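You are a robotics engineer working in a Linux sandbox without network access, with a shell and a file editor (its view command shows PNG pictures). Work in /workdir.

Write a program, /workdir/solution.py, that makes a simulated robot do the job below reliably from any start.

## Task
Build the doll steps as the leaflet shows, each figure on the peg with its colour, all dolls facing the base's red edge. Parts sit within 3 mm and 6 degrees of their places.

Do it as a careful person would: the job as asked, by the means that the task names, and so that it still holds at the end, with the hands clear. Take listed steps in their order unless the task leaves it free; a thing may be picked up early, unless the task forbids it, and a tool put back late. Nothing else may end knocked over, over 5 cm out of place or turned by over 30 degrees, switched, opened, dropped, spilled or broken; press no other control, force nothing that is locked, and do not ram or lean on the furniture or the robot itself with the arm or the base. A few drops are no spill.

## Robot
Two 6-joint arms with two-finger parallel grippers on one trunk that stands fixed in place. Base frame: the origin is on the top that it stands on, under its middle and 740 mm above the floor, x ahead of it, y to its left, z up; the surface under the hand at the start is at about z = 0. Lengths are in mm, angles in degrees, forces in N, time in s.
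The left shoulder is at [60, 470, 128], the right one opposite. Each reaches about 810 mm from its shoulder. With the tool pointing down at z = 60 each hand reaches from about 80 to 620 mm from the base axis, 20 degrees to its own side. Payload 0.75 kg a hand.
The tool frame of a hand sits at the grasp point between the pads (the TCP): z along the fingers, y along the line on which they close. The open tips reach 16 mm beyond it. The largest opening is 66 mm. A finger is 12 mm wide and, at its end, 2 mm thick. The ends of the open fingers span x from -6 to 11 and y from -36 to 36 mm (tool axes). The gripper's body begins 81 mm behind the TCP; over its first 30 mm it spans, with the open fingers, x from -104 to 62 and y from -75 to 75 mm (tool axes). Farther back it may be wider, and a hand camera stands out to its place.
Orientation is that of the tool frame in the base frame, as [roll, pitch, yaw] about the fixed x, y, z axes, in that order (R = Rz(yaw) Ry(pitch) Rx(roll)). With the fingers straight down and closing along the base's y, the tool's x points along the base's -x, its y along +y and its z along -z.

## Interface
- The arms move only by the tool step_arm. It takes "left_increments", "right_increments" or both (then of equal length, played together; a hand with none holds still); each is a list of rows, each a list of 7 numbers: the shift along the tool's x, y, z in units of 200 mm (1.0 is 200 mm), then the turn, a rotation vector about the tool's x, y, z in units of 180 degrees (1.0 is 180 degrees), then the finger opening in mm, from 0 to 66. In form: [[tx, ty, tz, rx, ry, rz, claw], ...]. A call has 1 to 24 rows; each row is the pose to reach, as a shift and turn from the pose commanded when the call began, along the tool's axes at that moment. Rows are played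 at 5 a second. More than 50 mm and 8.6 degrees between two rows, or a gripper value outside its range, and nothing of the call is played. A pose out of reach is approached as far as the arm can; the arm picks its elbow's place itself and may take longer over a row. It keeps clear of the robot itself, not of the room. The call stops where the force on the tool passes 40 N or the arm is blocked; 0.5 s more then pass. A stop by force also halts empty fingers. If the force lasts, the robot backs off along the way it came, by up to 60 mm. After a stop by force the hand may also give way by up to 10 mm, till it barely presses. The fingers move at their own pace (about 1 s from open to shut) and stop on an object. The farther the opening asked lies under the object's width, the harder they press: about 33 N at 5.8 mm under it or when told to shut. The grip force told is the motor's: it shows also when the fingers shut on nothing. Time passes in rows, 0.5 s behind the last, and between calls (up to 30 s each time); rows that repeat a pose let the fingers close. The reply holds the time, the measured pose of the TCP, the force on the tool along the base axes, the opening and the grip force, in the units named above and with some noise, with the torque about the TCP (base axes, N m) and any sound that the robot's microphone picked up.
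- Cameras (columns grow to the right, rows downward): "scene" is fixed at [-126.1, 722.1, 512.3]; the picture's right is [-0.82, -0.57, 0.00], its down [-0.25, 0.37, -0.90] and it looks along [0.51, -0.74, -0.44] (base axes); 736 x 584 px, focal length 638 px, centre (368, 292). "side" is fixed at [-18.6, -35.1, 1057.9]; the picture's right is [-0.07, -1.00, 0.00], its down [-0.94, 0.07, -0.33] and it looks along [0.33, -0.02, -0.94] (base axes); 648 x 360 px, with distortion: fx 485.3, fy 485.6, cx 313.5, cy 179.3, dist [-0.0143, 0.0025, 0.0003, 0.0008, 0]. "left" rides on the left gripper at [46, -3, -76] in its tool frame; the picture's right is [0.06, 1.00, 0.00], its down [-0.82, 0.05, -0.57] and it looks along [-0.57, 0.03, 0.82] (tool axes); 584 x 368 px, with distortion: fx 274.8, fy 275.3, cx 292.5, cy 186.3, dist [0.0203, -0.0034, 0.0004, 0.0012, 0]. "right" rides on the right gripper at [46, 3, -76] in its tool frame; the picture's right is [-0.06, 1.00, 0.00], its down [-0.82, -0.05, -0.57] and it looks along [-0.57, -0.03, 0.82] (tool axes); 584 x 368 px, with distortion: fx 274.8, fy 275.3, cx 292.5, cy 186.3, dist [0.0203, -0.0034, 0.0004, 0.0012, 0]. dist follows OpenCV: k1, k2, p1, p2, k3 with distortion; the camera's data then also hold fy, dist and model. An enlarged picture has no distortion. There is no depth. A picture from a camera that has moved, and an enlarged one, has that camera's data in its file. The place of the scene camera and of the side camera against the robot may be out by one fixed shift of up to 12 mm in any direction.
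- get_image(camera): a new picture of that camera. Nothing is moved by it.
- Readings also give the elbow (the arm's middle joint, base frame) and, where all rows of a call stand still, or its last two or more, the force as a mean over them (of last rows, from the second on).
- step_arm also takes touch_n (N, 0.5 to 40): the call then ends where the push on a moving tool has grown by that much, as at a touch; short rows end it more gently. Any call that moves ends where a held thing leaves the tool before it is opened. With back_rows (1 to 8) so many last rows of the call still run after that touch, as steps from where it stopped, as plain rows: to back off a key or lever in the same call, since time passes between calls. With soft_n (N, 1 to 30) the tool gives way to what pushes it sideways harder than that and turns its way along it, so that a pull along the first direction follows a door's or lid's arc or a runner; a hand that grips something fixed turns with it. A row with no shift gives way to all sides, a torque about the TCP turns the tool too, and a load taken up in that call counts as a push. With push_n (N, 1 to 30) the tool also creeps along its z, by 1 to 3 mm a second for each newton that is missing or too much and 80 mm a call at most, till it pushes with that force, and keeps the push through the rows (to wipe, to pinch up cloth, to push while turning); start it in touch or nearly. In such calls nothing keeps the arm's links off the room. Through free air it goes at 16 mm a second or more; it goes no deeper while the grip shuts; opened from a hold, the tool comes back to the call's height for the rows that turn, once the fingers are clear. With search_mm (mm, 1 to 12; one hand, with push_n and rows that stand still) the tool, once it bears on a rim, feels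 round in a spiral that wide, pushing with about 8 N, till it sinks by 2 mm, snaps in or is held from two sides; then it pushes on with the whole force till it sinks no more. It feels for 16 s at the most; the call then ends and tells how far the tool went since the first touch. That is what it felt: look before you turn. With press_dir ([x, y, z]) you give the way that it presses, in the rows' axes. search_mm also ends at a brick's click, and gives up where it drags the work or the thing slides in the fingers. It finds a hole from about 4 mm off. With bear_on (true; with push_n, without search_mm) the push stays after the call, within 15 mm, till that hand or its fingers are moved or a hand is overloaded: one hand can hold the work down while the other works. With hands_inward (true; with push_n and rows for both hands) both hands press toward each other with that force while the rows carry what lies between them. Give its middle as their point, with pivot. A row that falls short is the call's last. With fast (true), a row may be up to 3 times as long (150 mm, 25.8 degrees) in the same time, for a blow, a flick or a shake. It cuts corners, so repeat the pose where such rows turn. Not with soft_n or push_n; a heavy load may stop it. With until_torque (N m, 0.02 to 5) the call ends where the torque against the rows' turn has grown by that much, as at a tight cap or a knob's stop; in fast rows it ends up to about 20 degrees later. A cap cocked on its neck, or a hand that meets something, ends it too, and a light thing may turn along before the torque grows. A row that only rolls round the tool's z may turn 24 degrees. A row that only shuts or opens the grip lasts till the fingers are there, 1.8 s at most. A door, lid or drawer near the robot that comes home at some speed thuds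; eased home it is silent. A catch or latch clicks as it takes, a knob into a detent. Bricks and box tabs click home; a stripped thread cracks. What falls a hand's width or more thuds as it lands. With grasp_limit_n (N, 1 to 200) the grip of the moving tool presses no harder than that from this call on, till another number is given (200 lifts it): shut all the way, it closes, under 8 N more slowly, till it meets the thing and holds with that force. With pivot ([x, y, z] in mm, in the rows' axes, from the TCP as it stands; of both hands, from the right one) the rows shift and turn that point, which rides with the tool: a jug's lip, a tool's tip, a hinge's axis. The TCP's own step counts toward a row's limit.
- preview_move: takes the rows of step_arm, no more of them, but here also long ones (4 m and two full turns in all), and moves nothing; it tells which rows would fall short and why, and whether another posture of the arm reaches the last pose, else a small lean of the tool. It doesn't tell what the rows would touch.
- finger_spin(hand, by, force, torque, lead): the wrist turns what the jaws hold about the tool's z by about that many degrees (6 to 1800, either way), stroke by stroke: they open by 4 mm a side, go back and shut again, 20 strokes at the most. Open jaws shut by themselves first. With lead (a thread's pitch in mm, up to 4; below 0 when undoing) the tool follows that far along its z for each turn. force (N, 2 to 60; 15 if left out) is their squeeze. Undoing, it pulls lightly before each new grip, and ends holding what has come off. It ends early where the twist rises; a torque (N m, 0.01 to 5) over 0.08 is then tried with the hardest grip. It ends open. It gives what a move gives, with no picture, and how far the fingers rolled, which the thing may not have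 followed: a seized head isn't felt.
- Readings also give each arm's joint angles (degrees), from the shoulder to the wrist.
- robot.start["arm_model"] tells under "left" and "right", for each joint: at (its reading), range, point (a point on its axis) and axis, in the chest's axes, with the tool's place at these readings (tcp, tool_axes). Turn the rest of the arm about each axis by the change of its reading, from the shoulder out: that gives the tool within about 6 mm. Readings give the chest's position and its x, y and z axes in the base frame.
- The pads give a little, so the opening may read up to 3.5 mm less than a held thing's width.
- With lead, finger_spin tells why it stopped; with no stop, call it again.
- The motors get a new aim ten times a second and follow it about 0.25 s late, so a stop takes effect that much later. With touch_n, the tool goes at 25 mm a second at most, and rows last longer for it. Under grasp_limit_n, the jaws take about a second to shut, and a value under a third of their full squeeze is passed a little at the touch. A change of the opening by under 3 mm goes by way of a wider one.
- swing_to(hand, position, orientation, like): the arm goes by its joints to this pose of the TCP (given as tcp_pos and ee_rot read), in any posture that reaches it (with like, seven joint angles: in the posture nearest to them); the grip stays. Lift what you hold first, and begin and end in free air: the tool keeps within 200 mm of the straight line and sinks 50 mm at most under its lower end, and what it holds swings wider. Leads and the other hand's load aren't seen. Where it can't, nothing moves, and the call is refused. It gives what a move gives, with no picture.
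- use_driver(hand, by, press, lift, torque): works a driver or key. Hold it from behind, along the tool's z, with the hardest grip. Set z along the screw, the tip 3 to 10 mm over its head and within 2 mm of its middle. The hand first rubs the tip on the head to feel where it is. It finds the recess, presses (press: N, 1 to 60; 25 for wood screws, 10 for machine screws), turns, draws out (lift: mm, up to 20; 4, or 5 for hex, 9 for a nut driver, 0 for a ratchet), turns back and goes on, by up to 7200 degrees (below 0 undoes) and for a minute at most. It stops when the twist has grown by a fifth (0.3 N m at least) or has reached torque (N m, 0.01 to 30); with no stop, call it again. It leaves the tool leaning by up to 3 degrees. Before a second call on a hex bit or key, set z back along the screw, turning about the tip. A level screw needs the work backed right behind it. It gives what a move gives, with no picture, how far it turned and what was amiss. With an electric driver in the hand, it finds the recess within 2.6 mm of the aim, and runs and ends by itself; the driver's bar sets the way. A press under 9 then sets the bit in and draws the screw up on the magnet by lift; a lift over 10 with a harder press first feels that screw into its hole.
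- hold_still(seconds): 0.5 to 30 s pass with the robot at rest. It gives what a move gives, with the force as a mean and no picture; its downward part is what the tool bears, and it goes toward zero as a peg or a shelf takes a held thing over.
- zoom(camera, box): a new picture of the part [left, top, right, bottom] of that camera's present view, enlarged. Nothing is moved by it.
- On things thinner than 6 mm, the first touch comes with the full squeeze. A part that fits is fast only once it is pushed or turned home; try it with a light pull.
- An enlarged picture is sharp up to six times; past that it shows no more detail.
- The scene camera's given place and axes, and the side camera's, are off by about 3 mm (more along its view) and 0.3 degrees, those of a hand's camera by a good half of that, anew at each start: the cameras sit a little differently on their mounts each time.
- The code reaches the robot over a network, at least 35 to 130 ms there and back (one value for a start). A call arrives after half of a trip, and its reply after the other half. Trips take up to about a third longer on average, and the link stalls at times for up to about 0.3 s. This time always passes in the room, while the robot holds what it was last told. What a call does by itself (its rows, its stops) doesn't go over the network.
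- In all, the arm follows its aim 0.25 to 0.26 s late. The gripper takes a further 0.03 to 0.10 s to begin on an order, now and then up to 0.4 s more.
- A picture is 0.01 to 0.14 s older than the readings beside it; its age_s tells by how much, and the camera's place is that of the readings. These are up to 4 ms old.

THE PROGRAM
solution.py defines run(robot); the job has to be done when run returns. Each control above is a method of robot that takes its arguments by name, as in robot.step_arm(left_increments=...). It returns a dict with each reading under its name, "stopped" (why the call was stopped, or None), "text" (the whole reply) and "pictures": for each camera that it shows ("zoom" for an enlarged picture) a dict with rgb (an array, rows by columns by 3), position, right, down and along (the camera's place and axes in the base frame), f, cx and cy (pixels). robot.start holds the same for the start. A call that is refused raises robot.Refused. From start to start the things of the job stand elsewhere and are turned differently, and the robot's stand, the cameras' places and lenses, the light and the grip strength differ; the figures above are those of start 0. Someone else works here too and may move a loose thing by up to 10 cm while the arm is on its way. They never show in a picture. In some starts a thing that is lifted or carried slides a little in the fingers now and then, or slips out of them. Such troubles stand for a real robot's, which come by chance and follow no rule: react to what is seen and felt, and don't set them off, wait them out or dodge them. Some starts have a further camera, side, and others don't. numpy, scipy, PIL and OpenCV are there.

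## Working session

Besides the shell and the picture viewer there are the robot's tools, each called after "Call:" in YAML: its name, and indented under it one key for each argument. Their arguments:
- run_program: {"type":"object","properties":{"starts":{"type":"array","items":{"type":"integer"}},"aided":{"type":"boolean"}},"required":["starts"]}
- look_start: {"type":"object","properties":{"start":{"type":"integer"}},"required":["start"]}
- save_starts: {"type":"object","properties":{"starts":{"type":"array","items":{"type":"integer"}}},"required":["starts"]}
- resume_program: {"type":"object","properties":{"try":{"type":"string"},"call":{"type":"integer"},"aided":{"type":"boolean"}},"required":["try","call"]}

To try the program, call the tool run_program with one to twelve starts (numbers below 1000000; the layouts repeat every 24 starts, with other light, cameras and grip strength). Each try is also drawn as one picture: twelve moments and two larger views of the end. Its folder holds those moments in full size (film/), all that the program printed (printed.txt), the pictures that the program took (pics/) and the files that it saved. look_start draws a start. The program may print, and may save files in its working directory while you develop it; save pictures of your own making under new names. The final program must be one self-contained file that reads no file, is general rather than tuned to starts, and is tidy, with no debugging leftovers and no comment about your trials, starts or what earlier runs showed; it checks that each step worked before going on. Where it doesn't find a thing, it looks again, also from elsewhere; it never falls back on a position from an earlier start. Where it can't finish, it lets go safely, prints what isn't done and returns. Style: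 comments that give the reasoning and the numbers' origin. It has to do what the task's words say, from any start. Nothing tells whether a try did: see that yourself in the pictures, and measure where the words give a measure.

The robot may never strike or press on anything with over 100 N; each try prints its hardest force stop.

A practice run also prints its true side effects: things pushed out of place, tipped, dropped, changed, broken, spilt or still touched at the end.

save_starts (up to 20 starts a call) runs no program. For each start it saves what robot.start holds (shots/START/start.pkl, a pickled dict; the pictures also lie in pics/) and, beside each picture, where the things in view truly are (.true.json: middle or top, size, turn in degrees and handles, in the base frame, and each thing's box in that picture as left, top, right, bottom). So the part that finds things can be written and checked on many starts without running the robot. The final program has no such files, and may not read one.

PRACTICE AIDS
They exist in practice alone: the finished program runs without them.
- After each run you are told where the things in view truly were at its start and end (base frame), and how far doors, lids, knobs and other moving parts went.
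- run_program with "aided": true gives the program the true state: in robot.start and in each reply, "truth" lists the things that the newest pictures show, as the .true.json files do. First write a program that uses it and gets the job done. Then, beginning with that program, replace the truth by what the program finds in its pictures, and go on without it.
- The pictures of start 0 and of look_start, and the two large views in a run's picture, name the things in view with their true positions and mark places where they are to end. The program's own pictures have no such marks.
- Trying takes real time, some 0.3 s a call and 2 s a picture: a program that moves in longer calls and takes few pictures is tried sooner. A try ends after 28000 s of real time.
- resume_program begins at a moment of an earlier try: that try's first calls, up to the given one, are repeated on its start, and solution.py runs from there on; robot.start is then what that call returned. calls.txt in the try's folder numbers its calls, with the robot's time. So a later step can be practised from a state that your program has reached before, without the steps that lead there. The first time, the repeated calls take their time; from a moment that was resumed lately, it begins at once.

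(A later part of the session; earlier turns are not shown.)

```bash
cd /workdir && cat src/c_arm.py src/f_eyes.py
```

```text
from b_shape import *

# --------------------------------------------------------------------------------------
# The arms. Link lengths and joint ranges are those of robot.start["arm_model"]; the
# ranges are drawn in by a few degrees, so that the soft joints never lean on a stop.
# --------------------------------------------------------------------------------------
UPPER, BEND, FORE, HAND = np.hypot(300, 59.55), np.arctan2(59.55, 300), 300.0, 199.7
LOWEST = np.array([-170, -100, 22, -170, 12, -170]) * DEG
HIGHEST = np.array([170, 67, 165, 170, 123, 170]) * DEG
OPEN = 66.0
# What may be wrong between the readings and the camera: six joint zeros, the camera's
# seat, the joints' give under their load (per N m), and the seat of the whole arm.
ARM_SPREAD = np.r_[np.full(6, 3 * DEG), spread(0.4, 0.2), np.array([0, 0.3, 0.5, 1, 1, 1]) * DEG,
                   spread(1.5, 0.2)]
# How far each joint comes to rest from its aim, by friction and sag, and how much more per N m of
# its load: after it has turned toward lower angles, and after it has turned toward higher ones.
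LAG = np.array([[[0.11, 0.35, 0.3, 0.16, 0.21, 0.14], [0, 0.205, 0.17, 0.6, 0.3, 0]],
                [[-0.16, -0.15, 0, -0.1, -0.14, -0.19], [0, 0.055, 0, 0.6, 0.3, 0]]]) * DEG
# A joint that rests farther from its aim than this is blocked; the wrist is the softest.
GIVE = np.array([3, 3, 3, 4.5, 4.5, 6]) * DEG
# The hand as balls (x, y, z, radius) in the tool frame; a finger's y counts from its pad.
FINGER = np.array([(x, r, z, r) for z, r, xs in (
    (14.5, 1.5, (-2, 3, 8)), (8, 2.7, (-3.5, 3, 9.5)), (-1, 4.5, (-4.5, 3, 10.5)), (-13, 6.7, (-6, 12)),
    (-27, 9.5, (-8.5, 14.5)), (-45, 12.5, (-12, 18)), (-65, 12.5, (-9, 15))) for x in xs])
PALM = np.array([(x, y, -91, 17) for x in (-9, 19) for y in (-61, -37, -12, 12, 37, 61)]
                + [(50, 0, -86, 17)] + [(x, 0, -124, 29) for x in (-40, -65, -91)]
                + [(0, 0, z, 42) for z in (-135, -170, -205)], float)
# T is the tool's pose in the part's frame; width is what the shut fingers should read, and they
# come down opened to opening. A round part is first thought of as turned by spin about its axis.
Grasp = namedtuple("Grasp", "cost T width opening spin", defaults=[0.0])


class Trouble(Exception):
    """A step did not go as planned; the caller looks again and tries anew."""


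class NoWay(Trouble):
    """A move could not be planned, so it was not made."""


def read_pose(reply, name):
    turn = Rotation.from_euler("xyz", reply[name + "_ee_rot"], degrees=True)
    return pose(turn.as_matrix(), reply[name + "_tcp_pos"])


def hand_balls(width):
    finger = FINGER + [0, width / 2, 0, 0]
    return np.vstack([finger, finger * [1, -1, 1, 1], PALM])


@cache
def guard_shape():
    """Where the robot's own guard stops a hand, as preview_move tells it: by the trunk and the arms' feet."""
    s = Shape().box(BLACK, (-200, 10), (-300, 300), (0, 1000))
    for y in (-470, 470):
        s.disc(BLACK, 66, y, 0, 85, 109).disc(BLACK, 66, y, 85, 113, 63)
    return s.done()


class Arm:
    """One arm. q holds the joints as read and aim the joints as last commanded.

    hand is the tool frame as a Body: where the readings put it once the arm's errors are
    allowed for, corrected by rest, what the latest picture showed beyond that.
    """

    def __init__(self, robot, name):
        self.robot, self.name = robot, name
        self.shoulder = np.array([60, 470.0 if name == "left" else -470.0, 128])
        self.errors, self.rest = np.zeros(len(ARM_SPREAD)), np.eye(4)
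        self.way, self.urge = np.zeros(6, int), np.zeros(6)
        self.hand, self.grip = Body(name, None, np.eye(4)), OPEN
        self.held, self.held_width = None, 0.0
        self.take(robot.start)
        self.aim = self.q

    @property
    def grasp(self):
        """How the hand really holds its part, as last measured."""
        return Grasp(0, inv(self.held.local), self.held_width, self.held_width + 12)

    def take(self, reply):
        self.reading = read_pose(reply, self.name)
        self.q = self.joints(self.reading)
        self.width = reply[self.name + "_grip_width"]
        TRACE("force", setattr(self, "force", np.array(reply[self.name + "_contact_force"])))
        self.hand.local = self.tool(self.q)
        return reply

    def links(self, q):
        """The frames of the upper arm at the shoulder, the forearm at the elbow, and the tool."""
        waist = rot_z(q[0])
        upper = pose(waist @ rot_y(q[1] + BEND), self.shoulder)
        fore = pose(waist @ rot_y(q[1] + q[2]), self.shoulder + UPPER * upper[:3, 2])
        R = fore[:3, :3] @ rot_z(q[3]) @ rot_y(q[4]) @ rot_z(q[5])
        return upper, fore, pose(R, fore[:3, 3] + FORE * fore[:3, 2] + HAND * R[:, 2])

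    def joints(self, T):
        """The joints that read as this pose, elbow up; out of reach, the arm is stretched."""
        w = T[:3, 3] - HAND * T[:3, 2] - self.shoulder
        bend = np.arccos(np.clip((w @ w - UPPER ** 2 - FORE ** 2) / (2 * UPPER * FORE), -1, 1))
        lean = np.arctan2(np.hypot(w[0], w[1]), w[2]) - np.arctan2(FORE * np.sin(bend), UPPER + FORE * np.cos(bend))
        waist = np.arctan2(w[1], w[0])
        M = (rot_z(waist) @ rot_y(lean + bend)).T @ T[:3, :3]
        return np.array([waist, lean - BEND, bend + BEND, np.arctan2(M[1, 2], M[0, 2]),
                         np.arccos(np.clip(M[2, 2], -1, 1)), np.arctan2(M[2, 1], -M[2, 0])])

    def load(self, q):
        """The weight's torque on each joint in N m, for links of 0.8, 0.7 and 0.9 kg."""
        upper, fore, tool = self.links(q)
        elbow, wrist = fore[:3, 3], tool[:3, 3] - HAND * tool[:3, 2]
        hand = 0.9 * (tool[:3, :3] @ [-8, 0, 75.0])
        at_elbow = hand + 1.25 * (wrist - elbow)
        at_shoulder = at_elbow + 2.0 * (elbow - self.shoulder)
        pitch = fore[:3, :3] @ rot_z(q[3])[:, 1]
        pairs = ((upper[:, 1], at_shoulder), (fore[:, 1], at_elbow), (fore[:, 2], hand), (pitch, hand),
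                 (tool[:, 2], hand))
        return 9.81e-3 * np.array([0] + [axis[1] * m[0] - axis[0] * m[1] for axis, m in pairs])

    def lag(self, q, way=0):
        """Reading less aim, for joints that last turned down (-1), up (1) or are left alone (0)."""
        down, up = LAG[:, 0] + LAG[:, 1] * self.load(q)
        return (down + up) / 2 + way * (up - down) / 2

    def seat(self, errors):
        return shift(*self.shoulder) @ small(errors[18:24]) @ shift(*-self.shoulder)

    def true(self, q, errors):
        """Where the fingers are at these readings, if the arm has these errors."""
        return self.seat(errors) @ self.links(q + errors[:6] + errors[12:18] * self.load(q))[2]

    def tool(self, q):
        return self.true(q, self.errors) @ self.rest

    def solve(self, T, spare=0.0):
        """The readings that put the fingers at T; None unless each joint has spare degrees left."""
        e = self.errors
        real = self.joints(inv(self.seat(e)) @ T @ inv(self.rest))
        q = real - e[:6]
        if np.any(q < LOWEST - 0.1) or np.any(q > HIGHEST + 0.1) or real[2] < BEND + 5 * DEG:
            return None
        for _ in range(2):
            q = real - e[:6] - e[12:18] * self.load(q)
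        return q if np.all((q > LOWEST + spare * DEG) & (q < HIGHEST - spare * DEG)) else None

    def balls(self, q, width):
        """Balls (x, y, z, radius) round the hand, the forearm and the upper arm."""
        upper, fore, _ = self.links(q + self.errors[:6])
        hand = hand_balls(width)
        along = np.array([[0, 0, z] for z in (50, 100, 150, 200, 250, 300)])
        links = np.vstack([apply(fore, along - [0, 0, 50]), apply(upper, along[2:])])
        return np.vstack([np.c_[apply(self.tool(q), hand[:, :3]), hand[:, 3]], np.c_[links, np.full(10, 37)]])

    def leeway(self, q, width):
        """The hand's room from the guard, which goes by the readings."""
        hand = hand_balls(width)
        return np.min(guard_shape().distance(apply(self.links(q)[2], hand[:, :3])) - hand[:, 3])

    def rows(self, aims):
        """Joint aims as rows of poses, each relative to the present command, if the robot can play them.

        Its guard would cut a move short without a word, and all later rows would then be off.
        """
        origin = inv(self.links(self.aim)[2])
        rows = [[*(six(origin @ self.links(q)[2]) / np.repeat([200, np.pi], 3)).tolist(), self.grip] for q in aims]
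        rows = {self.name + "_increments": rows}
        text = self.robot.preview_move(**rows)["text"] if np.any(np.not_equal(aims, self.aim)) else ""
        if "fall short" in text:
            TRACE("veto", self.name, self.aim / DEG, aims[-1] / DEG, text)
            raise NoWay(f"the {self.name} arm is not allowed there")
        return rows

    def play(self, aims, grip=None):
        """Takes the command through these joint aims, in calls of 24 rows at the most."""
        self.grip = self.grip if grip is None else float(np.clip(grip, 0, OPEN))
        steps = []
        for a, b in zip([self.aim, *aims], aims):
            # A row may move 50 mm and turn 8.6 degrees.
            mm, degrees = gap(self.links(a)[2], self.links(b)[2])
            steps += list(np.linspace(a, b, int(max(mm / 46, degrees / 8)) + 2)[1:])
        for first in range(0, len(steps), 24):
            part = steps[first:first + 24]
            try:
                reply = self.take(self.robot.step_arm(**self.rows(part)))
            except self.robot.Refused as refusal:
                raise Trouble(f"a move of the {self.name} arm was refused: {refusal}") from None
            self.aim = part[-1]
            TRACE("play", self, part, reply)
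            if reply["stopped"] or np.any(abs(self.q - self.aim - self.lag(self.q)) > GIVE):
                self.sync()
                raise Trouble(f"the {self.name} arm {reply['stopped'] or 'fell short of its aim'}")

    def sync(self):
        """After a stop the robot's command is unknown; a swing to where the arm is sets it anew."""
        self.aim = self.q - self.lag(self.q)
        T = self.links(self.aim)[2]
        try:
            self.take(self.robot.swing_to(
                hand=self.name, position=T[:3, 3].tolist(),
                orientation=Rotation.from_matrix(T[:3, :3]).as_euler("xyz", degrees=True).tolist()))
        except self.robot.Refused as refusal:
            print(f"The {self.name} arm goes on from its readings: {refusal}")

    def follow(self, path, grip=None):
        """Takes the joints through these readings, aiming past each by its lag."""
        aims, self.way, self.urge = [], np.zeros(6, int), np.zeros(6)
        for last, q in zip([self.q, *path], path):
            self.way = np.where(abs(q - last) > 0.01 * DEG, np.sign(q - last), self.way).astype(int)
            aims.append(q - self.lag(q, self.way))
        self.play(aims, grip)

    def nudge(self, goal, slack):
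        """One small correction toward these readings.

        A joint within its slack is aimed at the middle of its friction, so that it sticks.
        One that has not followed the last aim is urged harder.
        """
        off = goal - self.q
        way = (np.sign(off) * (abs(off) > slack)).astype(int)
        self.urge = np.clip(self.urge + 0.6 * off, -DEG, DEG) * (way == self.way) * abs(way)
        self.way = way
        self.play([np.where(way, goal, self.q) - self.lag(goal, way) + self.urge])
from e_parts import *
from c_arm import *

WHOLE = (0, 0, 584, 368)
# Corners of a finger and of its carriage, 1 mm too large; y counts from the pad.
FINGER_HULLS = ([(11, -0.8, 17), (-5, -0.8, 17), (-15, -0.8, -55), (22, -0.8, -66), (11, 3.5, 17), (31, 22, -48)],
                [(31.5, 6, -47.5), (31.5, 36, -47.5), (22, 6, -66), (22, 50, -66)])
# Three stretches of a fingertip's outline as the hand's camera sees it: its back, its end and its pad.
FINGERTIP = np.vstack([np.linspace(a, b, 10) for a, b in (
    ((8.7, 2.4, 14.7), (12.8, 7.9, -2.7)), ((7.4, 0, 16), (-0.6, 0, 16)), ((-1.7, 0, 14.6), (-6.2, 0, -11.2)))])


def camera_pose(picture):
    u, _, v = np.linalg.svd(np.array([picture["right"], picture["down"], picture["along"]]).T)
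    return pose(u @ v, picture["position"])


class Eyes:
    """The two hand cameras, and what their pictures have told about the arms' errors.

    The readings are up to 6 degrees off, but mostly by fixed amounts per joint. A Kalman
    filter learns these, with the tray's place, from every picture that shows the tray.
    """

    def __init__(self, robot, arms, tray):
        self.robot, self.arms, self.tray = robot, arms, tray
        self.mount = {a: inv(a.reading) @ camera_pose(robot.start["pictures"][a.name]) for a in arms}
        self.gain = {a: np.ones(3, np.float32) for a in arms}
        self.state = np.zeros(51)
        self.doubt = np.diag(np.r_[ARM_SPREAD, ARM_SPREAD, 30, 30, 4 * DEG] ** 2)

    def seat_camera(self, arm, views):
        """Finds the camera's true place on the hand, up to 3 mm from the given one, by the open fingertips.

        The fingers are what stays dark in all views.
        """
        outline = FINGERTIP + [0, arm.width / 2, 0]
        outline = np.vstack([outline, outline * [1, -1, 1]])

        def pixels(offset):
            return views[0].project(apply(inv(shift(*offset) @ self.mount[arm]), outline))

        light = np.max([view.rgb for view in views], (0, 3)).clip(0, 150).astype(np.uint8)
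        given = np.rint(pixels(np.zeros(3))).astype(int)
        (left, top), (right, bottom) = given.min(0) - 25, given.max(0) + 25
        lit = light > cv2.threshold(light[top:bottom, left:right], 0, 255, cv2.THRESH_OTSU)[0]
        distance = gaussian_filter(distance_transform_edt(lit) - distance_transform_edt(~lit), 1)
        found = least_squares(lambda offset: map_coordinates(distance, pixels(offset).T[::-1], order=1), np.zeros(3),
                              loss="soft_l1", bounds=(-5, 5))
        TRACE("camera", arm.name, found.x, float(np.median(abs(found.fun))))
        # With a dark thing behind a finger in every view the outline doesn't fit; then the given place stays.
        if np.median(abs(found.fun)) < 1:
            self.mount[arm] = shift(*found.x) @ self.mount[arm]
            for view in views:
                view.mount = self.mount[arm]

    def snap(self, arm, around=None):
        """A picture of the whole view or of the part round some points; zoom undoes the lens."""
        box = np.array(WHOLE, float)
        if around is not None:
            X = apply(inv(arm.hand.T @ self.mount[arm]), around)
            pixels = np.clip(278 * X[:, :2] / np.maximum(X[:, 2:], 1) + box[2:] / 2, 0, box[2:])
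            # Pictures are sharp up to six times; more than four adds little but lag to the fit.
            half = box[2:] / 2 * np.clip(max(np.ptp(pixels, axis=0) / box[2:]), 0.25, 1)
            middle = np.clip((pixels.min(0) + pixels.max(0)) / 2, half, box[2:] - half)
            box = np.clip(np.r_[middle - half, middle + half], 0, np.tile(box[2:], 2))
        return self.view(arm, self.robot.zoom(camera=arm.name, box=box.tolist())["pictures"]["zoom"], arm.width)

    def view(self, arm, picture, width, mind_other=True):
        view = View(picture, arm.hand, small(arm.errors[6:12]) @ self.mount[arm])
        view.arm, view.q = arm, arm.q
        view.brighten(self.gain[arm])
        # The hand's own fingers and their carriages, and the other arm, hide things.
        for k, corners in product((-1, 1), FINGER_HULLS):
            view.hide(apply(inv(view.mount), [(x, k * (width / 2 + y), z) for x, y, z in corners]))
        other = self.arms[arm is self.arms[0]]
        balls = other.balls(other.q, other.width)
        mask = view.free.astype(np.uint8)
        for X, radius in zip(apply(inv(view.camera), balls[:, :3]), balls[:, 3] + 3):
            if mind_other and X[2] > radius and np.linalg.norm(X[:2]) < 1.5 * X[2] + 2 * radius:
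                cv2.circle(mask, np.rint(view.project(X)).astype(int).tolist(),
                           int(view.f * radius * np.linalg.norm(X) / X[2] ** 2), 0, -1)
        view.free = mask > 0
        return view

    def predict(self, view, state):
        """For that state, the hand's pose that puts the camera right against the tray."""
        errors = state[:24] if view.arm is self.arms[0] else state[24:48]
        camera = view.arm.true(view.q, errors) @ small(errors[6:12]) @ self.mount[view.arm]
        moved = flat(*(state[48:50] - self.state[48:50]), 0, state[50] - self.state[50])
        return self.tray.T @ inv(moved) @ inv(self.tray.T) @ camera @ inv(view.mount)

    def prior(self, view):
        """The hand's expected pose, how it depends on the state, and its covariance."""
        tool = self.predict(view, self.state)
        J = np.zeros((6, 51))
        first = 24 * self.arms.index(view.arm)
        for i in [*range(first, first + 24), 48, 49, 50]:
            J[:, i] = six(inv(tool) @ self.predict(view, self.state + 1e-5 * np.eye(51)[i])) / 1e-5
        # What the model leaves unexplained is about 1 mm and a quarter degree.
        doubt = J @ self.doubt @ J.T
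        return tool, J, doubt + np.diag(spread(1.0, 0.25) ** 2 + 0.01 * np.diag(doubt))

    def learn(self, view, covariance):
        """Takes the fitted pose of the view's hand, with its covariance, into the filter."""
        tool, J, doubt = self.prior(view)
        gain = self.doubt @ J.T @ np.linalg.inv(doubt)
        step = gain @ six(inv(tool) @ view.hand.T)
        self.doubt = self.doubt + gain @ (covariance - doubt) @ gain.T
        self.state = self.state + step
        self.arms[0].errors, self.arms[1].errors = self.state[:24], self.state[24:48]
        before, self.tray.local = self.tray.T, self.tray.T @ flat(step[48], step[49], 0, step[50])
        view.hand.local = self.tray.T @ inv(before) @ view.hand.T

    def locate(self, views, free, tracked, scene, learn=True):
        """fit() with the hands free as well. Poses that the pictures don't bear out stay as they were."""
        hands = {v.hand: v for v in views}
        roots = {hand: np.linalg.cholesky(self.prior(v)[2]) for hand, v in hands.items()}
        before, tries = {b: b.local for b in [*hands, *free]}, []
        # In a new posture an arm can be a centimetre out, more than the filter expects, and the model
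        # may then lock on to a neighbouring edge. So a poor match is sought again, three times as widely.
        for widen in (1, 3):
            result = fit(views, {**{hand: widen * root for hand, root in roots.items()}, **free}, tracked, scene)
            tries.append((result.found - 0.03 * widen, result, {b: b.local for b in before}))
            for body, local in before.items():
                body.local = local
            if result.found > 0.75:
                break
        _, result, after = max(tries, key=lambda t: t[0])
        TRACE("widened", tries[0][1].found, result.found)
        for body, local in after.items():
            parts = [b for b in tracked if b.rides_on(body) or body in hands]
            if sum(result.seen[b] * (result.support[b] - 0.35) for b in parts) >= 3:
                body.local = local
        if learn and len(hands) == 1 and result.found > 0.5 and result.shows(self.tray, 0.4, 30):
            self.learn(views[0], result.covariance[:6, :6])
        for arm in self.arms:
            if arm.hand in hands:
                arm.rest = inv(arm.true(arm.q, arm.errors)) @ arm.hand.T
            else:
                arm.hand.local = arm.tool(arm.q)
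        return result
```

```bash
cd /workdir && cat src/g_bench.py src/i_hands.py | cut -c1-200 | head -330
```

```text
from f_find import *


def down(p, heading=0.0, tilt=0.0):
    """A tool pose with the fingers tilted from straight down toward the heading (degrees).

    The camera is then on the near side, beneath the hand, and looks the same way.
    """
    return pose(rot_z(heading * DEG) @ rot_y(np.pi - tilt * DEG), p)


class Bench:
    """What stands where, and the moves that keep clear of it."""

    def __init__(self, robot):
        self.arms = self.left, self.right = Arm(robot, "left"), Arm(robot, "right")
        self.room, self.tray = Body("room", room_shape(), np.eye(4)), Body("tray", tray_shape(), np.eye(4))
        self.eyes = Eyes(robot, self.arms, self.tray)
        # Things can be seen and hit; a fog is only a space in which something unseen may stand.
        self.things, self.fog = [], []
        self.rng = np.random.default_rng(0)

    def other(self, arm):
        return self.arms[arm is self.left]

    def balls(self, arm, q, width):
        balls = arm.balls(q, width)
        if arm.held:
            load = arm.held.shape.balls
            balls = np.vstack([balls, np.c_[apply(arm.tool(q) @ arm.held.local, load[:, :3]), load[:, 3]]])
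        return balls

    def room_for(self, balls, ignore=()):
        """Each ball's distance from the nearest thing that stands about, up to 40 mm."""
        points, radius = balls[..., :3].reshape(-1, 3), balls[..., 3].ravel()
        least = np.full(len(points), 40.0)
        for body in [self.room, *self.things, *self.fog]:
            if body not in ignore:
                p = apply(inv(body.T), points)
                beyond = np.maximum(body.shape.lo - p, p - body.shape.hi).max(1)
                i = np.flatnonzero(beyond - radius < least)
                if len(i):
                    least[i] = np.minimum(least[i], body.shape.distance(p[i]) - radius[i])
        return least.reshape(balls.shape[:-1])

    def apart(self, arm, balls):
        """Each ball's distance from the other arm, less 15 mm for both arms' errors and the robot's guard."""
        other = self.other(arm)
        theirs = other.balls(other.q, other.width)
        nearest = (cdist(balls[..., :3].reshape(-1, 3), theirs[:, :3]) - theirs[:, 3]).min(1)
        return nearest.reshape(balls.shape[:-1]) - balls[..., 3] - 15

    def clearance(self, arm, path, width):
        """For each set of readings, how far the arm and its load keep from everything else."""
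        balls = np.array([self.balls(arm, q, width) for q in path])
        room = np.minimum(self.room_for(balls, [arm.held]), self.apart(arm, balls)).min(1)
        return np.minimum(room, [arm.leeway(q, width) for q in path])

    def reach(self, arm, poses, width, ignore=()):
        """The empty hand's least clearance over these poses; far below zero if one is out of reach.

        Only the fingertips are placed to a millimetre, so all else counts as 3 mm thicker.
        """
        path = []
        for T in poses:
            path.append(arm.solve(T, spare=3))
            if path[-1] is None or np.max(abs(path[-1] - path[0])) > 60 * DEG:
                return -100.0
        balls = np.array([arm.balls(q, width) for q in path])
        room = np.min(self.room_for(balls, ignore) - 3 * (balls[..., 3] > 3))
        return min(room, *(arm.leeway(q, width) for q in path))

    def route(self, arm, goal, width):
        """Readings to pass on the way to the goal: straight, over the top, or by a random detour."""
        ends = np.array([arm.q, goal])
        at_ends = self.clearance(arm, ends, width)
        if at_ends[1] < 0:
            raise NoWay(f"no room for the {arm.name} arm")

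        def steps(change):
            """A change of the joints, in steps that move the hand by 12 mm at the most."""
            return np.linalg.norm(change * [1, 1, 0.8, 0.4, 0.4, 0.25], axis=-1) / (1.2 * DEG)

        def clear(stops, margin):
            path = np.vstack([np.linspace(a, b, int(steps(b - a)) + 2)[1:] for a, b in zip(stops, stops[1:])])
            # Near an end that is itself tight, less room will do.
            need = np.minimum(margin, np.min(at_ends - 2 + margin / 12 * steps(path[:, None] - ends), 1))
            return all(np.all(self.clearance(arm, path[k::6], width) >= need[k::6])
                       for k in (3, 0, 5, 1, 4, 2) if k < len(path))

        def above(q, height):
            for back in (0, 0.5, 1):
                T = arm.tool(q)
                inward = unit(arm.shoulder - T[:3, 3]) * [1, 1, 0] * back * height
                raised = arm.solve(shift(*inward) @ shift(0, 0, height) @ T)
                if raised is not None and np.max(abs(raised - q)) < 70 * DEG:
                    return raised
            return q

        def detour(margin):
            """Grows a tree of free moves from each end, mostly upward, till the two can be joined."""
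            trees = [[ends[0]]], [[goal]]
            for k in range(160):
                aim = ends[0] + self.rng.uniform() * (goal - ends[0])
                aim += self.rng.normal([0, -20, 5, 0, 0, 0], [20, 20, 25, 30, 25, 50]) * DEG
                aim = np.clip(aim, LOWEST, HIGHEST)
                way = min(trees[k % 2], key=lambda w: steps(w[-1] - aim))
                way = [*way, way[-1] + (aim - way[-1]) * min(1, self.rng.uniform(5, 25) / steps(aim - way[-1]))]
                if clear(way[-2:], margin):
                    trees[k % 2].append(way)
                    back = min(trees[1 - k % 2], key=lambda w: steps(w[-1] - way[-1]))
                    if clear([way[-1], back[-1]], margin):
                        return (way + back[::-1])[::-1 if k % 2 else 1]
            return None

        for margin in (22, 11):
            for heights in ((0, 0), (40, 40), (100, 30), (30, 100), (110, 110), (190, 60), (60, 190), (190, 190)):
                stops = [ends[0], *(above(q, h) for q, h in zip(ends, heights) if h), goal]
                if clear(stops, margin):
                    return stops[1:]
            stops = detour(margin)
            if stops:
                for k in range(len(stops) - 2, 0, -1):
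                    if clear([stops[k - 1], stops[k + 1]], margin):
                        del stops[k]
                TRACE("detour", arm.name, margin, len(stops))
                return stops[1:]
        raise NoWay(f"no clear way for the {arm.name} arm")

    def park(self, arm, pushy=True):
        self.travel(arm, down((270, arm.shoulder[1] * 0.92, 270)), OPEN, pushy)

    def make_room(self, arm, T):
        """Sends the other arm away if it is near where this one is going to work."""
        q = arm.solve(T)
        if q is not None and not self.other(arm).held and self.apart(arm, self.balls(arm, q, OPEN)).min() < 15:
            self.park(self.other(arm))

    def travel(self, arm, T, grip=None, pushy=True):
        """A free move to the tool pose T; if pushy, the other arm makes way when it has to."""
        arm.rest = np.eye(4)
        goal = arm.solve(T)
        if goal is None:
            raise NoWay(f"out of the {arm.name} arm's reach")
        width, other = arm.width if grip is None else max(arm.width, grip), self.other(arm)
        try:
            stops = self.route(arm, goal, width)
        except NoWay:
            if not pushy or other.held:
                raise
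            self.park(other, False)
            stops = self.route(arm, goal, width)
        path = []
        for a, b in zip([arm.q, *stops], stops):
            fine = np.linspace(a, b, 13)
            poses = [arm.links(q)[2] for q in fine]
            rows = np.cumsum([0] + [max(np.divide(gap(A, B), (38, 7))) + 1e-9 for A, B in zip(poses, poses[1:])])
            # Short rows at both ends of a leg ease the hand off and in, and keep corners tight.
            n = int(rows[-1] + 2)
            share = np.cumsum(np.minimum(np.minimum(np.arange(n), np.arange(n)[::-1]) + 0.4, 1))
            path += [a + (b - a) * s for s in np.interp(share / share[-1] * rows[-1], rows, np.linspace(0, 1, 13))]
        arm.follow([*path, goal], grip)

    def course(self, arm, goals, step):
        """The readings along straight moves through these tool poses, step mm apart."""
        poses = []
        for A, B in zip([arm.hand.T, *goals], goals):
            n = int(max(np.divide(gap(A, B), (step, step / 4)))) + 1
            poses += [between(A, B, (k + 1) / n) for k in range(n)]
        path = [arm.solve(T) for T in poses]
        if any(q is None for q in path) or np.max(abs(np.diff([arm.q, *path], axis=0))) > 25 * DEG:
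            raise NoWay(f"out of the {arm.name} arm's reach")
        return path

    def line(self, arm, *goals, step=12.0, within=None):
        """Straight moves through these tool poses, step mm a row; in free air, to within so many mm."""
        path = self.course(arm, goals, step)
        arm.follow([*path, path[-1]])
        TRACE("line", arm.name, (arm.hand.T - goals[-1])[:3, 3], (arm.q - path[-1]) / DEG, arm.force)
        if within:
            self.settle(arm, goals[-1], np.zeros((1, 3)), within, within)

    def stiff(self, arm, goal, marks):
        """Readings that put the marks (tool frame) where the goal has them, with the wrist left still.

        The wrist sticks and slips by half a degree, 2 mm at the fingers, so fine moves are left to
        the three large joints. With two marks, the last joint sets the heading.
        """
        q = arm.solve(goal)
        if q is None:
            raise NoWay(f"out of the {arm.name} arm's reach")
        joints, middle = [0, 1, 2, 5][:2 + len(marks)], marks.mean(0)
        q = np.where(abs(q - arm.q) < 0.6 * DEG, arm.q, q)

        def miss(q):
            T = arm.tool(q)
            return np.r_[apply(T, middle) - apply(goal, middle), yaw_of(T @ inv(goal))][:len(joints)]

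        for _ in range(2):
            now = miss(q)
            J = np.array([miss(q + 1e-5 * np.eye(6)[j]) - now for j in joints]).T / 1e-5
            q[joints] -= np.linalg.solve(J, now)
        return q

    def settle(self, arm, goal, marks, across, up, hover=0.0):
        """Brings the marks to within across mm sideways and up mm in height of their places.

        With hover, the shoulder stays so many mm short, and turning it alone ends the way.
        """
        for attempt in range(10):
            q = self.stiff(arm, goal, marks)
            lever = np.linalg.norm((goal[:3, 3] - arm.shoulder)[:2])
            off = apply(arm.tool(np.r_[arm.q[0], q[1], arm.q[2:]]), marks) - apply(goal, marks)
            q[1] -= hover / lever
            high = (apply(arm.hand.T, marks) - apply(goal, marks))[:, 2].mean() - hover
            TRACE("settle", attempt, off[:, :2].ravel(), round(high, 1))
            # A stubborn joint is not worth more than a few tries, so the demand eases.
            ease = max(1, attempt / 4)
            if np.linalg.norm(off[:, :2], axis=1).max() < across * ease and abs(high) < up * ease:
                break
            arm.nudge(q, np.r_[0.5 * across / lever, 0.6 * up / lever, min(across, up) / 500, 0.01, 0.01, across / 200])

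    def face(self, arm, points, distances, tilts, prefer=None, ignore=()):
        """Moves the open hand to a near place from which its camera sees the most of these points.

        The fingers fill much of the picture, so the points are aimed at the band above the tips.
        prefer gives an extra cost for a heading (radians). Returns the heading chosen.
        """
        view = self.eyes.view(arm, {"rgb": np.zeros((372, 584, 3)), "f": 280.0, "cx": 293, "cy": 188}, OPEN, False)
        other = self.other(arm)
        theirs = other.balls(other.q, other.width)
        middle, options = points.mean(0), []
        for heading, tilt, distance in product(range(-180, 180, 15), tilts, distances):
            T = down(middle, heading, tilt) @ shift(*(distance * np.array([0.2, 0, -0.98]) - view.mount[:3, 3]))
            q = arm.solve(T, spare=4)
            room = -1 if q is None else self.clearance(arm, [q], OPEN)[0]
            if room < 18:
                continue
            camera = T @ view.mount
            eye = camera[:3, 3]
            rays, far = unit(points - eye), np.linalg.norm(points - eye, axis=1)
            seen = view.usable(view.project(apply(inv(camera), points)))
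            seen &= cast([b for b in self.things if b not in ignore], eye, rays)[0] > far - 8
            along = np.clip((theirs[:, :3] - eye) @ rays.T, 0, far)
            passing = np.linalg.norm(eye + along[..., None] * rays - theirs[:, None, :3], axis=2)
            seen &= np.all(passing > theirs[:, 3:] + 4, axis=0)
            cost = 8 * (1 - seen.mean()) + distance / 100 + 0.4 * np.max(abs(q - arm.q)) + max(30 - room, 0) / 20
            if seen.any():
                options.append((cost + (prefer(heading * DEG) if prefer else 0), T, heading))
        for _, T, heading in sorted(options, key=lambda o: o[0])[:5]:
            TRACE("face", arm.name, heading, [round(np.arccos(-T[2, 2]) / DEG), round(np.linalg.norm((T @ view.mount)[:3, 3] - middle))])
            with suppress(NoWay):
                self.travel(arm, T, OPEN, False)
                return heading * DEG
        raise NoWay(f"no place for the {arm.name} arm to look from")
from g_bench import *

# A part goes depth mm down into its joint, once its marks are within across mm of their places.
# The other hand's camera sees that best when it looks along watch (degrees from the part's x).
Joint = namedtuple("Joint", "depth marks across watch")
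JOINTS = {"side": Joint(BASE_TOP - GROOVE_FLOOR, np.array([(0, -81, 0), (0, 81, 0)]), 0.5, None),
          "tread": Joint(12, np.array([(-SIDE_X, PEG_Y, 0), (SIDE_X, PEG_Y, 0)]), 0.7, 90),
          "arch": Joint(7.5, np.array([(-SIDE_X, 0, -7.5), (SIDE_X, 0, -7.5)]), 0.6, 90),
          "doll": Joint(8, np.zeros((1, 3)), 0.6, 0), "pot": Joint(8, np.zeros((1, 3)), 0.6, 0)}
# A side has half a millimetre of play each way and no taper. It enters with its front end dipped, 2 mm short
# of the groove's end, and is slid up to that before it is levelled; its rear end is 6 mm higher till then.
DIPPED = shift(0, 2, 3) @ pose(rot_x(2.1 * DEG))
# The hand comes in from, and goes back by, so many mm along its fingers.
BACK = shift(0, 0, -55)
# A part is lifted so many mm straight up, which clears the racks, the pegs and the tray's rim.
LIFT = 35.0


class Part(Body):
    """A piece of the kit. kind is base, side, tread, arch, doll or pot."""

    def __init__(self, name, kind, shape):
        super().__init__(name, shape, np.eye(4))
        self.kind, self.seated, self.figure = kind, False, kind in ("doll", "pot")
        self.yaw_doubt, self.taken_from, self.astray = np.pi * (kind == "doll"), None, False
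        # The share of its edge points that a picture has to bear out; black hair hides some.
        self.share = 0.45 if self.figure else 0.6

    @property
    def upright(self):
        return self.T[2, 2] > np.cos(20 * DEG)

    @property
    def middle(self):
        return apply(self.T, self.shape.centre)

    def corners(self, margin=0.0):
        return apply(self.T, list(product(*zip(self.shape.lo - margin, self.shape.hi + margin))))

    def spin(self, angle):
        self.local = self.local @ flat(0, 0, 0, angle)


class Hands(Bench):
    """Looking at, taking and setting down single parts."""

    def usual_doubt(self, part):
        if part.parent in (a.hand for a in self.arms):
            if part.kind == "base":
                return part.doubt(shift(*part.parent.T[:3, 3]), (2, 2, 1), (0.5, 0.5, 4))
            return part.doubt(part.parent.T, (1.5, 0.7, 1.5), (1.5, 2, 1))
        if part.seated and not part.figure:
            # The joints have half a millimetre of play, in which the upright parts can lean.
            return part.doubt(part.T, (0.3, 0.3, 0.2), (0.6 * (part.kind == "arch"), 0.6 * (part.kind == "side"), 0.1))
        if not part.upright:
            return part.level_doubt(2.5, 4, 1.5, 3)
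        return part.level_doubt(2.5, 0) if part.figure else part.level_doubt(1.5, 0.7)

    def measure(self, views, doubts=None):
        """Fits the large parts in view, and those that have a doubt given (None for the usual one)."""
        parts = [b for b in self.things if isinstance(b, Part) and not b.figure]
        free = {b: self.usual_doubt(b) for b in parts if any(in_sight(v, b) for v in views)}
        free.update({b: self.usual_doubt(b) if d is None else d for b, d in (doubts or {}).items()})
        result = self.eyes.locate(views, free, [self.tray, *free], self.things)
        TRACE("fit", views, result)
        return result

    def retrace(self, views, part):
        """A held part may have slid along the pads, mostly down, or turned round the line on which they close,
        or come to lie flat against them."""
        hand, start = part.parent.T, part.local
        tries = [(3, start)]
        for change in [*(shift(*drop * hand[2, :3] * [-1, 0, -1]) for drop in (0, -8, 10, 20, 30)),
                       *(pose(rot_y(turn * DEG)) for turn in (-20, 20, -40, 40)),
                       *(pose(rot_x(turn * DEG)) for turn in (-13, 13))]:
```

```bash
cd /workdir && sed -n 76,243p src/i_hands.py; cat src/j_search.py
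```

```text
            part.local = change @ start
            for mm, degrees in (((5, 1, 5), (4, 12, 3)), (1, 2)):
                result = fit(views, {part: part.doubt(hand, mm, degrees)}, [part], self.things)
            tries.append((result.seen[part] * (result.support[part] - 0.35), part.local))
        part.local = max(tries, key=lambda t: t[0])[1]

    def confirm(self, views, part, doubt=None):
        """Measures the part, which has to be about where it is thought to be."""
        held = any(part is a.held for a in self.arms)
        result = self.measure(views, {part: doubt})
        if not result.shows(part, part.share):
            if held and part.kind != "base":
                self.retrace(views, part)
            else:
                self.measure(views, {part: 3 * self.usual_doubt(part)})
            result = self.measure(views, {part: None})
        # A held part may show only edge-on; while the fingers have not shut, it is still between them.
        if not held and not result.shows(part, part.share):
            raise Trouble(f"the {part.name} is not where it was")
        return result

    def read_face(self, arm, doll):
        """Measures a doll and its heading in an enlarged picture."""
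        view = self.eyes.snap(arm, doll.corners(6))
        self.confirm([view], doll)
        if doll.kind == "doll":
            turn, doubt = facing(doll, view, [b for b in self.things if b is not doll])
            # A look at the back of the head does not replace a good one at the face that agrees with it.
            if doubt <= doll.yaw_doubt or abs(turn) > 2 * doubt + doll.yaw_doubt:
                doll.spin(turn)
                doll.yaw_doubt = doubt

    def pick(self, arm, part, grasp, rise=0.0):
        """Grips the part, with a look from above it and another from between the fingers.

        The way down, and up again by rise mm, is first put to the robot's guard, lest the hand be caught below.
        """
        cameras = [a for a in self.arms if a is arm or a.held is part]
        arm.sync()
        self.make_room(arm, part.T @ grasp.T)
        self.travel(arm, part.T @ grasp.T @ BACK, grasp.opening)
        self.confirm([self.eyes.snap(a) for a in cameras], part)
        T = part.T @ grasp.T
        arm.rows([q - arm.lag(q) for q in self.course(arm, [shift(0, 0, -2) @ T, shift(0, 0, rise) @ T], 12)])
        self.line(arm, T @ shift(0, 0, -22), step=10, within=2.0)
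        self.line(arm, part.T @ grasp.T, step=8)
        # Someone may have moved the part while the hand came down.
        self.confirm([self.eyes.snap(a) for a in cameras], part)
        if gap(T, part.T @ grasp.T)[0] > 6 and self.reach(arm, [part.T @ grasp.T], grasp.opening, [part]) < -1:
            raise Trouble(f"the {part.name} lies otherwise than it seemed")
        self.settle(arm, part.T @ grasp.T, np.zeros((1, 3)), 1.2, 1.5)
        TRACE("at grasp", six(inv(part.T @ grasp.T) @ arm.hand.T) / spread(1, 1))
        arm.play([arm.aim], 0)
        arm.play([arm.aim])
        TRACE("width", arm.width)
        # A doll's folded arms add up to 5 mm to its waist; the thinnest hold on any part reads 7 mm.
        if abs(arm.width - grasp.width) > 5.5:
            raise Trouble(f"the fingers missed the {part.name}")
        # Shutting centres the part between the pads.
        aside = apply(inv(arm.hand.T) @ part.T, grasp.T[:3, 3])[1]
        part.put(shift(*-aside * arm.hand.T[:3, 1]) @ part.T, arm.hand)
        arm.held, arm.held_width, part.seated = part, arm.width, False

    def way_out(self, figure):
        """A step aside, mostly none, from which a figure rises without catching under a tread."""
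        column = np.vstack([apply(shift(0, 0, z) @ figure.T, figure.shape.points[::5]) for z in (10, 16, 22, 28, LIFT)])
        steps = [shift(r * np.cos(a), r * np.sin(a)) for r in (6, 10, 14) for a in np.arange(8) * np.pi / 4]

        def room(step):
            return self.room_for(np.c_[apply(step, column), np.zeros(len(column))], [figure]).min()

        return next((s for s in steps if room(s) > 1.5), shift()) if room(shift()) < -1 else shift()

    def lift(self, arm):
        part = arm.held
        T = (self.way_out(part) if part.figure else shift()) @ arm.hand.T
        self.line(arm, shift(0, 0, 4) @ T, shift(0, 0, 14) @ T, shift(0, 0, LIFT) @ T, step=6)
        self.confirm([self.eyes.snap(arm)], part, part.doubt(arm.hand.T, (2, 1, 2), (3, 3, 1)))
        if part.kind == "doll":
            part.yaw_doubt += 2 * DEG
            self.read_face(arm, part)

    def release(self, arm, parent):
        """Opens by 6 mm a side, which keeps the fingers off the neighbours, and backs off."""
        part, arm.held = arm.held, None
        part.put(part.T, parent)
        arm.play([arm.aim], arm.held_width + 12)
        self.line(arm, arm.hand.T @ shift(0, 0, -20), arm.hand.T @ BACK, step=10)

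    def set_down(self, arm, T):
        """Stands or lays the held part on open ground at the pose T."""
        part = arm.held
        self.make_room(arm, T @ inv(part.local))
        self.travel(arm, shift(0, 0, 30) @ T @ inv(part.local))
        self.confirm([self.eyes.snap(arm)], part)
        self.line(arm, shift(0, 0, 7) @ T @ inv(part.local), step=8, within=2.0)
        # The soft joints take up the last millimetre, so the part is down before it is let go.
        self.line(arm, shift(0, 0, -1) @ T @ inv(part.local), step=2.5)
        self.release(arm, self.tray)
        part.put(shift(*(part.T - T)[:2, 3]) @ T, self.tray)
        self.confirm([self.eyes.snap(arm)], part)

    def insert(self, arm, seat):
        """Lowers the held part into its joint, with both cameras on it. seat() is where it belongs."""
        part, watcher = arm.held, self.other(arm)
        depth, marks, across, watch = JOINTS[part.kind]
        entry = DIPPED if part.kind == "side" else np.eye(4)

        def hand(height, offset=None):
            return shift(0, 0, height) @ seat() @ (entry if offset is None else offset) @ inv(part.local)

        def miss(offset):
            """How far the marks are beside, and each of them above, their places."""
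            off = apply(part.T, marks) - apply(seat() @ offset, marks)
            return np.linalg.norm(off[:, :2], axis=1).max(), off[:, 2]

        def sight():
            points = np.vstack([apply(seat(), marks), apply(part.T, marks)])
            points = np.vstack([points + np.array(d) for d in product((-22, 22), (-22, 22), (-5, 25))])
            result = self.confirm([self.eyes.snap(arm), self.eyes.snap(watcher, points)], part)
            TRACE("err", part.name, six(inv(seat()) @ part.T) / spread(1, 1))
            if not result.shows(part, 0.35):
                raise Trouble(f"the {part.name} does not show as it should")
            if result.found < 0.45:
                raise Trouble(f"the place for the {part.name} has changed")

        # A tread comes down a little in front of its place, clear of the next step's riser.
        self.make_room(arm, hand(0))
        self.travel(arm, shift(*seat()[:3, 1] * (-8 if part.kind == "tread" else 0)) @ hand(depth + 25))
        rims = np.vstack([apply(seat(), marks) + [0, 0, depth + z] for z in (0, 10)])
        try:
            self.face(watcher, rims, (170, 210, 260, 320), (20, 35, 50, 62), ignore=[part],
                      prefer=None if watch is None else lambda h: abs(wrap(h - yaw_of(seat()) - watch * DEG)))
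        except NoWay:
            print(f"The {part.name} goes in with one camera on it.")
        sight()
        for _ in range(5):
            if self.reach(arm, [hand(depth)], arm.width, [part]) < -2:
                raise NoWay(f"the {part.name} sits too crooked in the fingers")
            self.line(arm, hand(depth + 14), hand(depth + 8), step=6)
            for _ in range(3):
                sight()
                before = arm.q
                self.settle(arm, hand(depth), apply(part.local, marks), across, 1.5, hover=6.5)
                if arm.q is before:
                    break
            beside, above = miss(entry)
            if beside < 3:
                # The shoulder alone takes the part past the rim; from there the joint guides it.
                lever = np.linalg.norm((arm.hand.T[:3, 3] - arm.shoulder)[:2])
                drop = (above.max() - depth + 3) / lever
                arm.follow([arm.q + np.eye(6)[1] * drop * share for share in (0.25, 0.5, 0.7, 0.85, 1)])
                TRACE("entered", six(inv(seat()) @ part.T) / spread(1, 1), arm.force)
                slide = [hand(depth - 3, shift(0, -4, 0) @ entry)] if part.kind == "side" else []
                self.line(arm, *slide, hand(-1, np.eye(4)), step=2.5)
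                sight()
                beside, above = miss(np.eye(4))
                if beside < 4 and above.max() < 0.5 * depth:
                    return
                TRACE("BLOCKED")
                # What made it miss may do so again, so the next try aims a little to the other side.
                x, y, *_, yaw = -0.3 * np.clip(six(inv(seat()) @ part.T), -spread(1.2, 0.7), spread(1.2, 0.7))
                entry = flat(x, y, 0, yaw) @ entry
                self.line(arm, shift(0, 0, 12) @ arm.hand.T, step=5)
            else:
                TRACE("ADRIFT", beside)
                arm.sync()
        raise Trouble(f"the {part.name} does not go in")
from i_hands import *

# Hand poses (x, y, z, heading, tilt) whose pictures together show the table as far as the arms reach.
OVERVIEW = {"left": [(250, 310, 300, 15, -15), (370, 130, 270, -45, 0), (260, 50, 300, 30, -15),
                     (310, 460, 300, -120, -15), (290, 520, 300, -105, -15)],
            "right": [(310, -120, 270, 60, 0), (170, -190, 270, 0, -15), (230, -270, 300, 0, -15),
                      (400, -420, 300, 60, -15), (360, -460, 300, 105, -15), (350, -540, 300, 120, -15),
                      (320, -540, 270, 15, -15)]}
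# Places beyond that, to which a figure may roll.
OUTSKIRTS = np.array([(130, -760), (330, -760), (540, -720), (60, -220), (60, 220), (620, -420)])
# The ways a part can lie: turns about its x and y, and how far each may vary (degrees).
RESTS = {"base": [(0, 0, 0, 0)], "tread": [(0, 0, 0, 0), (0, 0, 6, 4), (180, 0, 6, 4)],
         "side": [(0, 0, 0, 0), (0, 90, 5, 6), (0, -90, 5, 6)], "arch": [(0, 0, 0, 0), (90, 0, 8, 4)],
         "doll": [(0, 0, 0, 0), (98, 0, 0, 0), (80, 0, 12, 0)], "pot": [(0, 0, 0, 0), (104, 0, 0, 0), (80, 0, 12, 0)]}


class Search(Hands):
    """Finding the tray and the parts, at the start and whenever one has gone astray."""

    def __init__(self, robot):
        super().__init__(robot)
        self.base = Part("base", "base", base_shape())
        self.sides = [Part(name, "side", side_shape()) for name in ("first side", "second side")]
        self.treads = [Part(name, "tread", tread_shape(*colours)) for name, colours in TREADS.items()]
        self.arch = Part("arch", "arch", arch_shape())
        self.figures = {paint: Part("pot", "pot", pot_shape()) if paint == GREY else
                        Part(name + " doll", "doll", doll_shape(paint)) for name, paint in FIGURES.items()}
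        self.racked = [*self.sides, *self.treads, self.arch]

    def still(self, view):
        """Frees a view from its hand, so that it stays true when the arm moves on."""
        view.hand = Body("past hand", None, view.hand.T)
        return view

    def overview(self, calibrated=True, raised=0):
        views = []
        for arm in self.arms:
            self.park(self.other(arm))
            for x, y, z, heading, tilt in OVERVIEW[arm.name]:
                for higher in (raised, raised + 50):
                    try:
                        self.travel(arm, down((x, y, z + higher), heading, tilt), OPEN)
                    except NoWay:
                        continue
                    view = self.eyes.snap(arm)
                    if calibrated:
                        self.measure([view])
                    views.append(self.still(view))
                    break
        return views

    def balance(self, arm, views):
        """Sets a camera's colours by the grey felt. Whatever the camera's cast, the common tints in view
        are those of grey things and of wood, and grey is the colder."""
        rgb = np.vstack([cv2.blur(v.rgb, (5, 5))[::3, ::3][v.free[::3, ::3]] for v in views])
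        rgb = rgb[np.all((rgb > 25) & (rgb < 235), 1)]
        tint = np.log(rgb[:, ::2] / rgb[:, 1:2])
        some = self.rng.choice(tint, 2000)
        crowd = np.sum(cdist(some, some) < 0.05, 1)
        mode = min(some[crowd > crowd.max() / 4], key=lambda t: t[0] - t[1])
        for _ in range(4):
            near = np.linalg.norm(tint - mode, axis=1) < 0.1
            mode = np.median(tint[near], 0)
        # The pale wall and the leaflet share that tint; the felt is the darker third.
        gain = (110 / np.percentile(rgb[near, 1], 33) / np.exp([mode[0], 0, mode[1]])).astype(np.float32)
        self.eyes.gain[arm] *= gain
        for view in views:
            view.brighten(gain)

    def find_tray(self, views):
        """The three coloured treads in their rack give the tray away; its edges then fix the arms.

        Tells whether it was found, that is, in at least a third of each camera's views.
        """
        treads = Shape()
        for name, (paint, _) in TREADS.items():
            treads.box(paint, (-124, 124), (-26, 26), (0, TREAD_TOP), shift(*RACKS[name]))
        treads.done()
        ground = Ground([Body("rack", slab_shape((0, 800), (-700, 700), treads.lo[2]), np.eye(4))])
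        guesses = [best_poses(treads, RESTS["base"], [Evidence(v, [self.room], True)], ground, count=1)[0]
                   for v in views]
        order = np.argsort([-score for _, score in guesses])
        self.tray.local = guesses[order[0]][0]
        self.things = [self.tray, *self.racked]
        for part in self.racked:
            part.local, part.parent = shift(*RACKS[part.name]), self.tray
        # The first round teaches the filter; the others place each view with all that it has learnt.
        left = [views[k] for k in order]
        for last in (False, False, True):
            for view in views if last else list(left):
                view.hand.local = self.eyes.predict(view, self.eyes.state)
                result = self.eyes.locate([view], {}, self.things, self.things, learn=not last)
                TRACE("fit", [view], result)
                if not last and result.found > 0.5:
                    left.remove(view)
        return all(3 * sum(v.arm is arm for v in left) <= 2 * sum(v.arm is arm for v in views) for arm in self.arms)

    def find_leaflet(self, views):
        """The leaflet leans somewhere along the tray's back edge, where it is in the hands' way."""
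        leaflet, tries = Body("leaflet", leaflet_shape(), np.eye(4), self.tray), []
        for x in range(-300, 301, 40):
            leaflet.local = shift(x, 212, 0) @ pose(rot_x(-30 * DEG))
            doubt = leaflet.doubt(self.tray.T @ shift(x, 212, 0), (20, 6, 0), (2, 0, 3))
            tries.append((fit(views, {leaflet: doubt}, [leaflet], [leaflet, *self.things]).score, leaflet.local))
        TRACE("leaflet", np.array([t[0] for t in tries]).round())
        leaflet.local = max(tries, key=lambda t: t[0])[1]
        self.things.append(leaflet)

    def ground(self):
        """What a part can rest on; nothing stays on top of the arch or of a figure."""
        return Ground([self.room] + [b for b in self.things
                                     if not (isinstance(b, Part) and (b.figure or b is self.arch))])

    def find(self, parts, views, near=None):
        """Searches the views for parts whose places are unknown, and adds those found to the things."""
        ground = self.ground()
        evidence = [Evidence(v, [self.room, *self.things], not parts[0].figure) for v in views]

        def search(part):
            return best_poses(part.shape, RESTS[part.kind], evidence, ground, near)

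        # The surest is settled first, and its pixels then speak for no other.
        for part in sorted(parts, key=lambda p: -search(p)[0][1]) if parts[1:] else parts:
            guesses = search(part)
            first = apply(guesses[0][0], part.shape.centre)
            # Figures have one shape and colours of their own, so a strong score settles a figure's place.
            sure = part.figure and guesses[0][1] > 0.8
            traced = [(score, *self.trace(part, T, views)) for T, score in guesses
                      if score > 0.1 and not (sure and np.linalg.norm(apply(T, part.shape.centre) - first) > 45)]
            # Colours alone can mistake a part's ends, or one wood for another, so the edges have most of the say.
            _, support, T = max(traced, key=lambda t: (t[0] + 0.2) * t[1] ** 3, default=(0, 0, None))
            TRACE("found", part.name, first, guesses[0][1], support,
                  *(() if T is None else (apply(T, part.shape.centre), np.arccos(T[2, 2].clip(-1, 1)) / DEG)))
            if sure or support > 0.45:
                part.put(T, self.tray)
                part.seated, part.yaw_doubt = False, np.pi * (part.kind == "doll")
                self.things.append(part)
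                for e in evidence:
                    e.explain(part)

    def trace(self, part, T, views):
        """The share of a part's edges that the views bear out near the guess T, and its pose then."""
        body = Part(part.name, part.kind, part.shape)
        body.local = T
        lean = 0 if part is self.base or part.figure and body.upright else 3
        for mm, degrees in ((3, 6), (1.5, 3)) if part.figure else ((12, 6), (3, 2)):
            doubt = body.level_doubt(mm, degrees, lean * (0.4 if part.figure else 2), lean)
            result = fit(views, {body: doubt}, [body], [body, *self.things])
        return result.support[body] * result.seen[body] / (result.seen[body] + 30), body.T

    def take_stock(self):
        """Finds everything. Till then, the hands keep above 150 mm, the height of the racked parts."""
        for raised in (0, 35):
            self.things, self.fog = [], [Body("fog", slab_shape((150, 700), (-660, 660), 150), np.eye(4))]
            views = self.overview(False, raised)
            for arm in self.arms:
                self.eyes.seat_camera(arm, [v for v in views if v.arm is arm])
                self.balance(arm, [v for v in views if v.arm is arm])
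            if self.find_tray(views):
                break
        else:
            raise Trouble("the tray was not found")
        self.fog = []
        self.find_leaflet(views)
        fit(views, {p: p.level_doubt(1.5, 0.7) for p in self.racked}, self.racked, self.things)
        self.find([self.base], views)
        if self.base not in self.things:
            # What has not been found may still be in the way.
            self.fog = [Body("fog", slab_shape((150, 700), (-660, 660), 90), np.eye(4))]
            views += self.overview(raised=20)
            self.fog = []
            self.find([self.base], views)
        if self.base not in self.things:
            raise Trouble("the base was not found")
        self.find(list(self.figures.values()), views, (self.tray.T[:3, 3], 680))

    def look(self, points, distances, prefer=None, ignore=(), swap=False):
        """Brings a camera to bear on the points: the right one, unless they lie far to the left."""
        for arm in self.arms if (points[:, 1].mean() > 130) != swap else self.arms[::-1]:
            for _ in range(2):
                try:
                    return arm, self.face(arm, points, distances, (0, 15, 30, 45), prefer, ignore)
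                except NoWay:
                    self.park(self.other(arm))
        raise NoWay("there is no place to look from")

    def look_round(self, part, place, count):
        """Searches the ground round a place for a lost part, from so many sides at the most; gives the views."""
        place, views, headings = np.r_[place, self.ground().under(place) + 20], [], []
        # A part is moved by 100 mm at the most; one that falls mostly stays as near.
        wide = 100 + part.shape.radius
        ring = place + [(r * np.cos(a), r * np.sin(a), 0) for r in (20, 0.6 * wide) for a in np.arange(6) * 60 * DEG]
        fog = Body("fog", Shape().disc(WOOD, *place[:2], 0, place[2] + part.shape.hi[2], wide).done(), np.eye(4))
        for k in range(count):
            self.fog = [fog]
            try:
                arm, heading = self.look(ring, (230, 290, 350, 420), swap=k == 2,
                                         prefer=lambda h: sum(4 * np.exp(-abs(wrap(h - old))) for old in headings))
            except NoWay:
                continue
            finally:
                self.fog = []
            headings.append(heading)
            view = self.eyes.snap(arm)
            self.measure([view])
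            views.append(self.still(view))
            if len(views) > 1:
                self.find([part], views, (place, wide + 60))
                if part in self.things:
                    break
        return views

    def seek(self, part):
        """Finds a part anew: round its last place, failing that on the whole table, and then beyond."""
        before, riders = part.middle, [b for b in self.things if b.rides_on(part)]
        self.things = [b for b in self.things if b not in riders]
        try:
            views = self.look_round(part, before[:2], 4 if riders else 0)
            if part not in self.things:
                self.find([part], views + self.overview())
            for place in sorted(OUTSKIRTS, key=lambda p: np.linalg.norm(p - before[:2])):
                if part.figure and part not in self.things:
                    self.look_round(part, place, 2)
        finally:
            self.things += [b for b in riders if b is not part]
        if part not in self.things:
            raise Trouble(f"the {part.name} is not to be seen")
        # If it has not moved after all, its edges merely show badly in this light.
        if np.linalg.norm(part.middle - before) < 8 and part.upright:
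            part.share = 0.35

    def inspect(self, part):
        """A close look at a part, from the front if it is a doll whose heading is known."""
        front = yaw_of(part.T) + np.pi / 2
        known = part.kind == "doll" and part.upright and part.yaw_doubt < 45 * DEG
        arm, _ = self.look(part.corners(-3), (140, 180, 230) if part.figure else (260, 320),
                           (lambda h: abs(wrap(h - front))) if known else None, [part])
        self.confirm([self.eyes.snap(arm)], part)
        if part.figure:
            self.read_face(arm, part)
```

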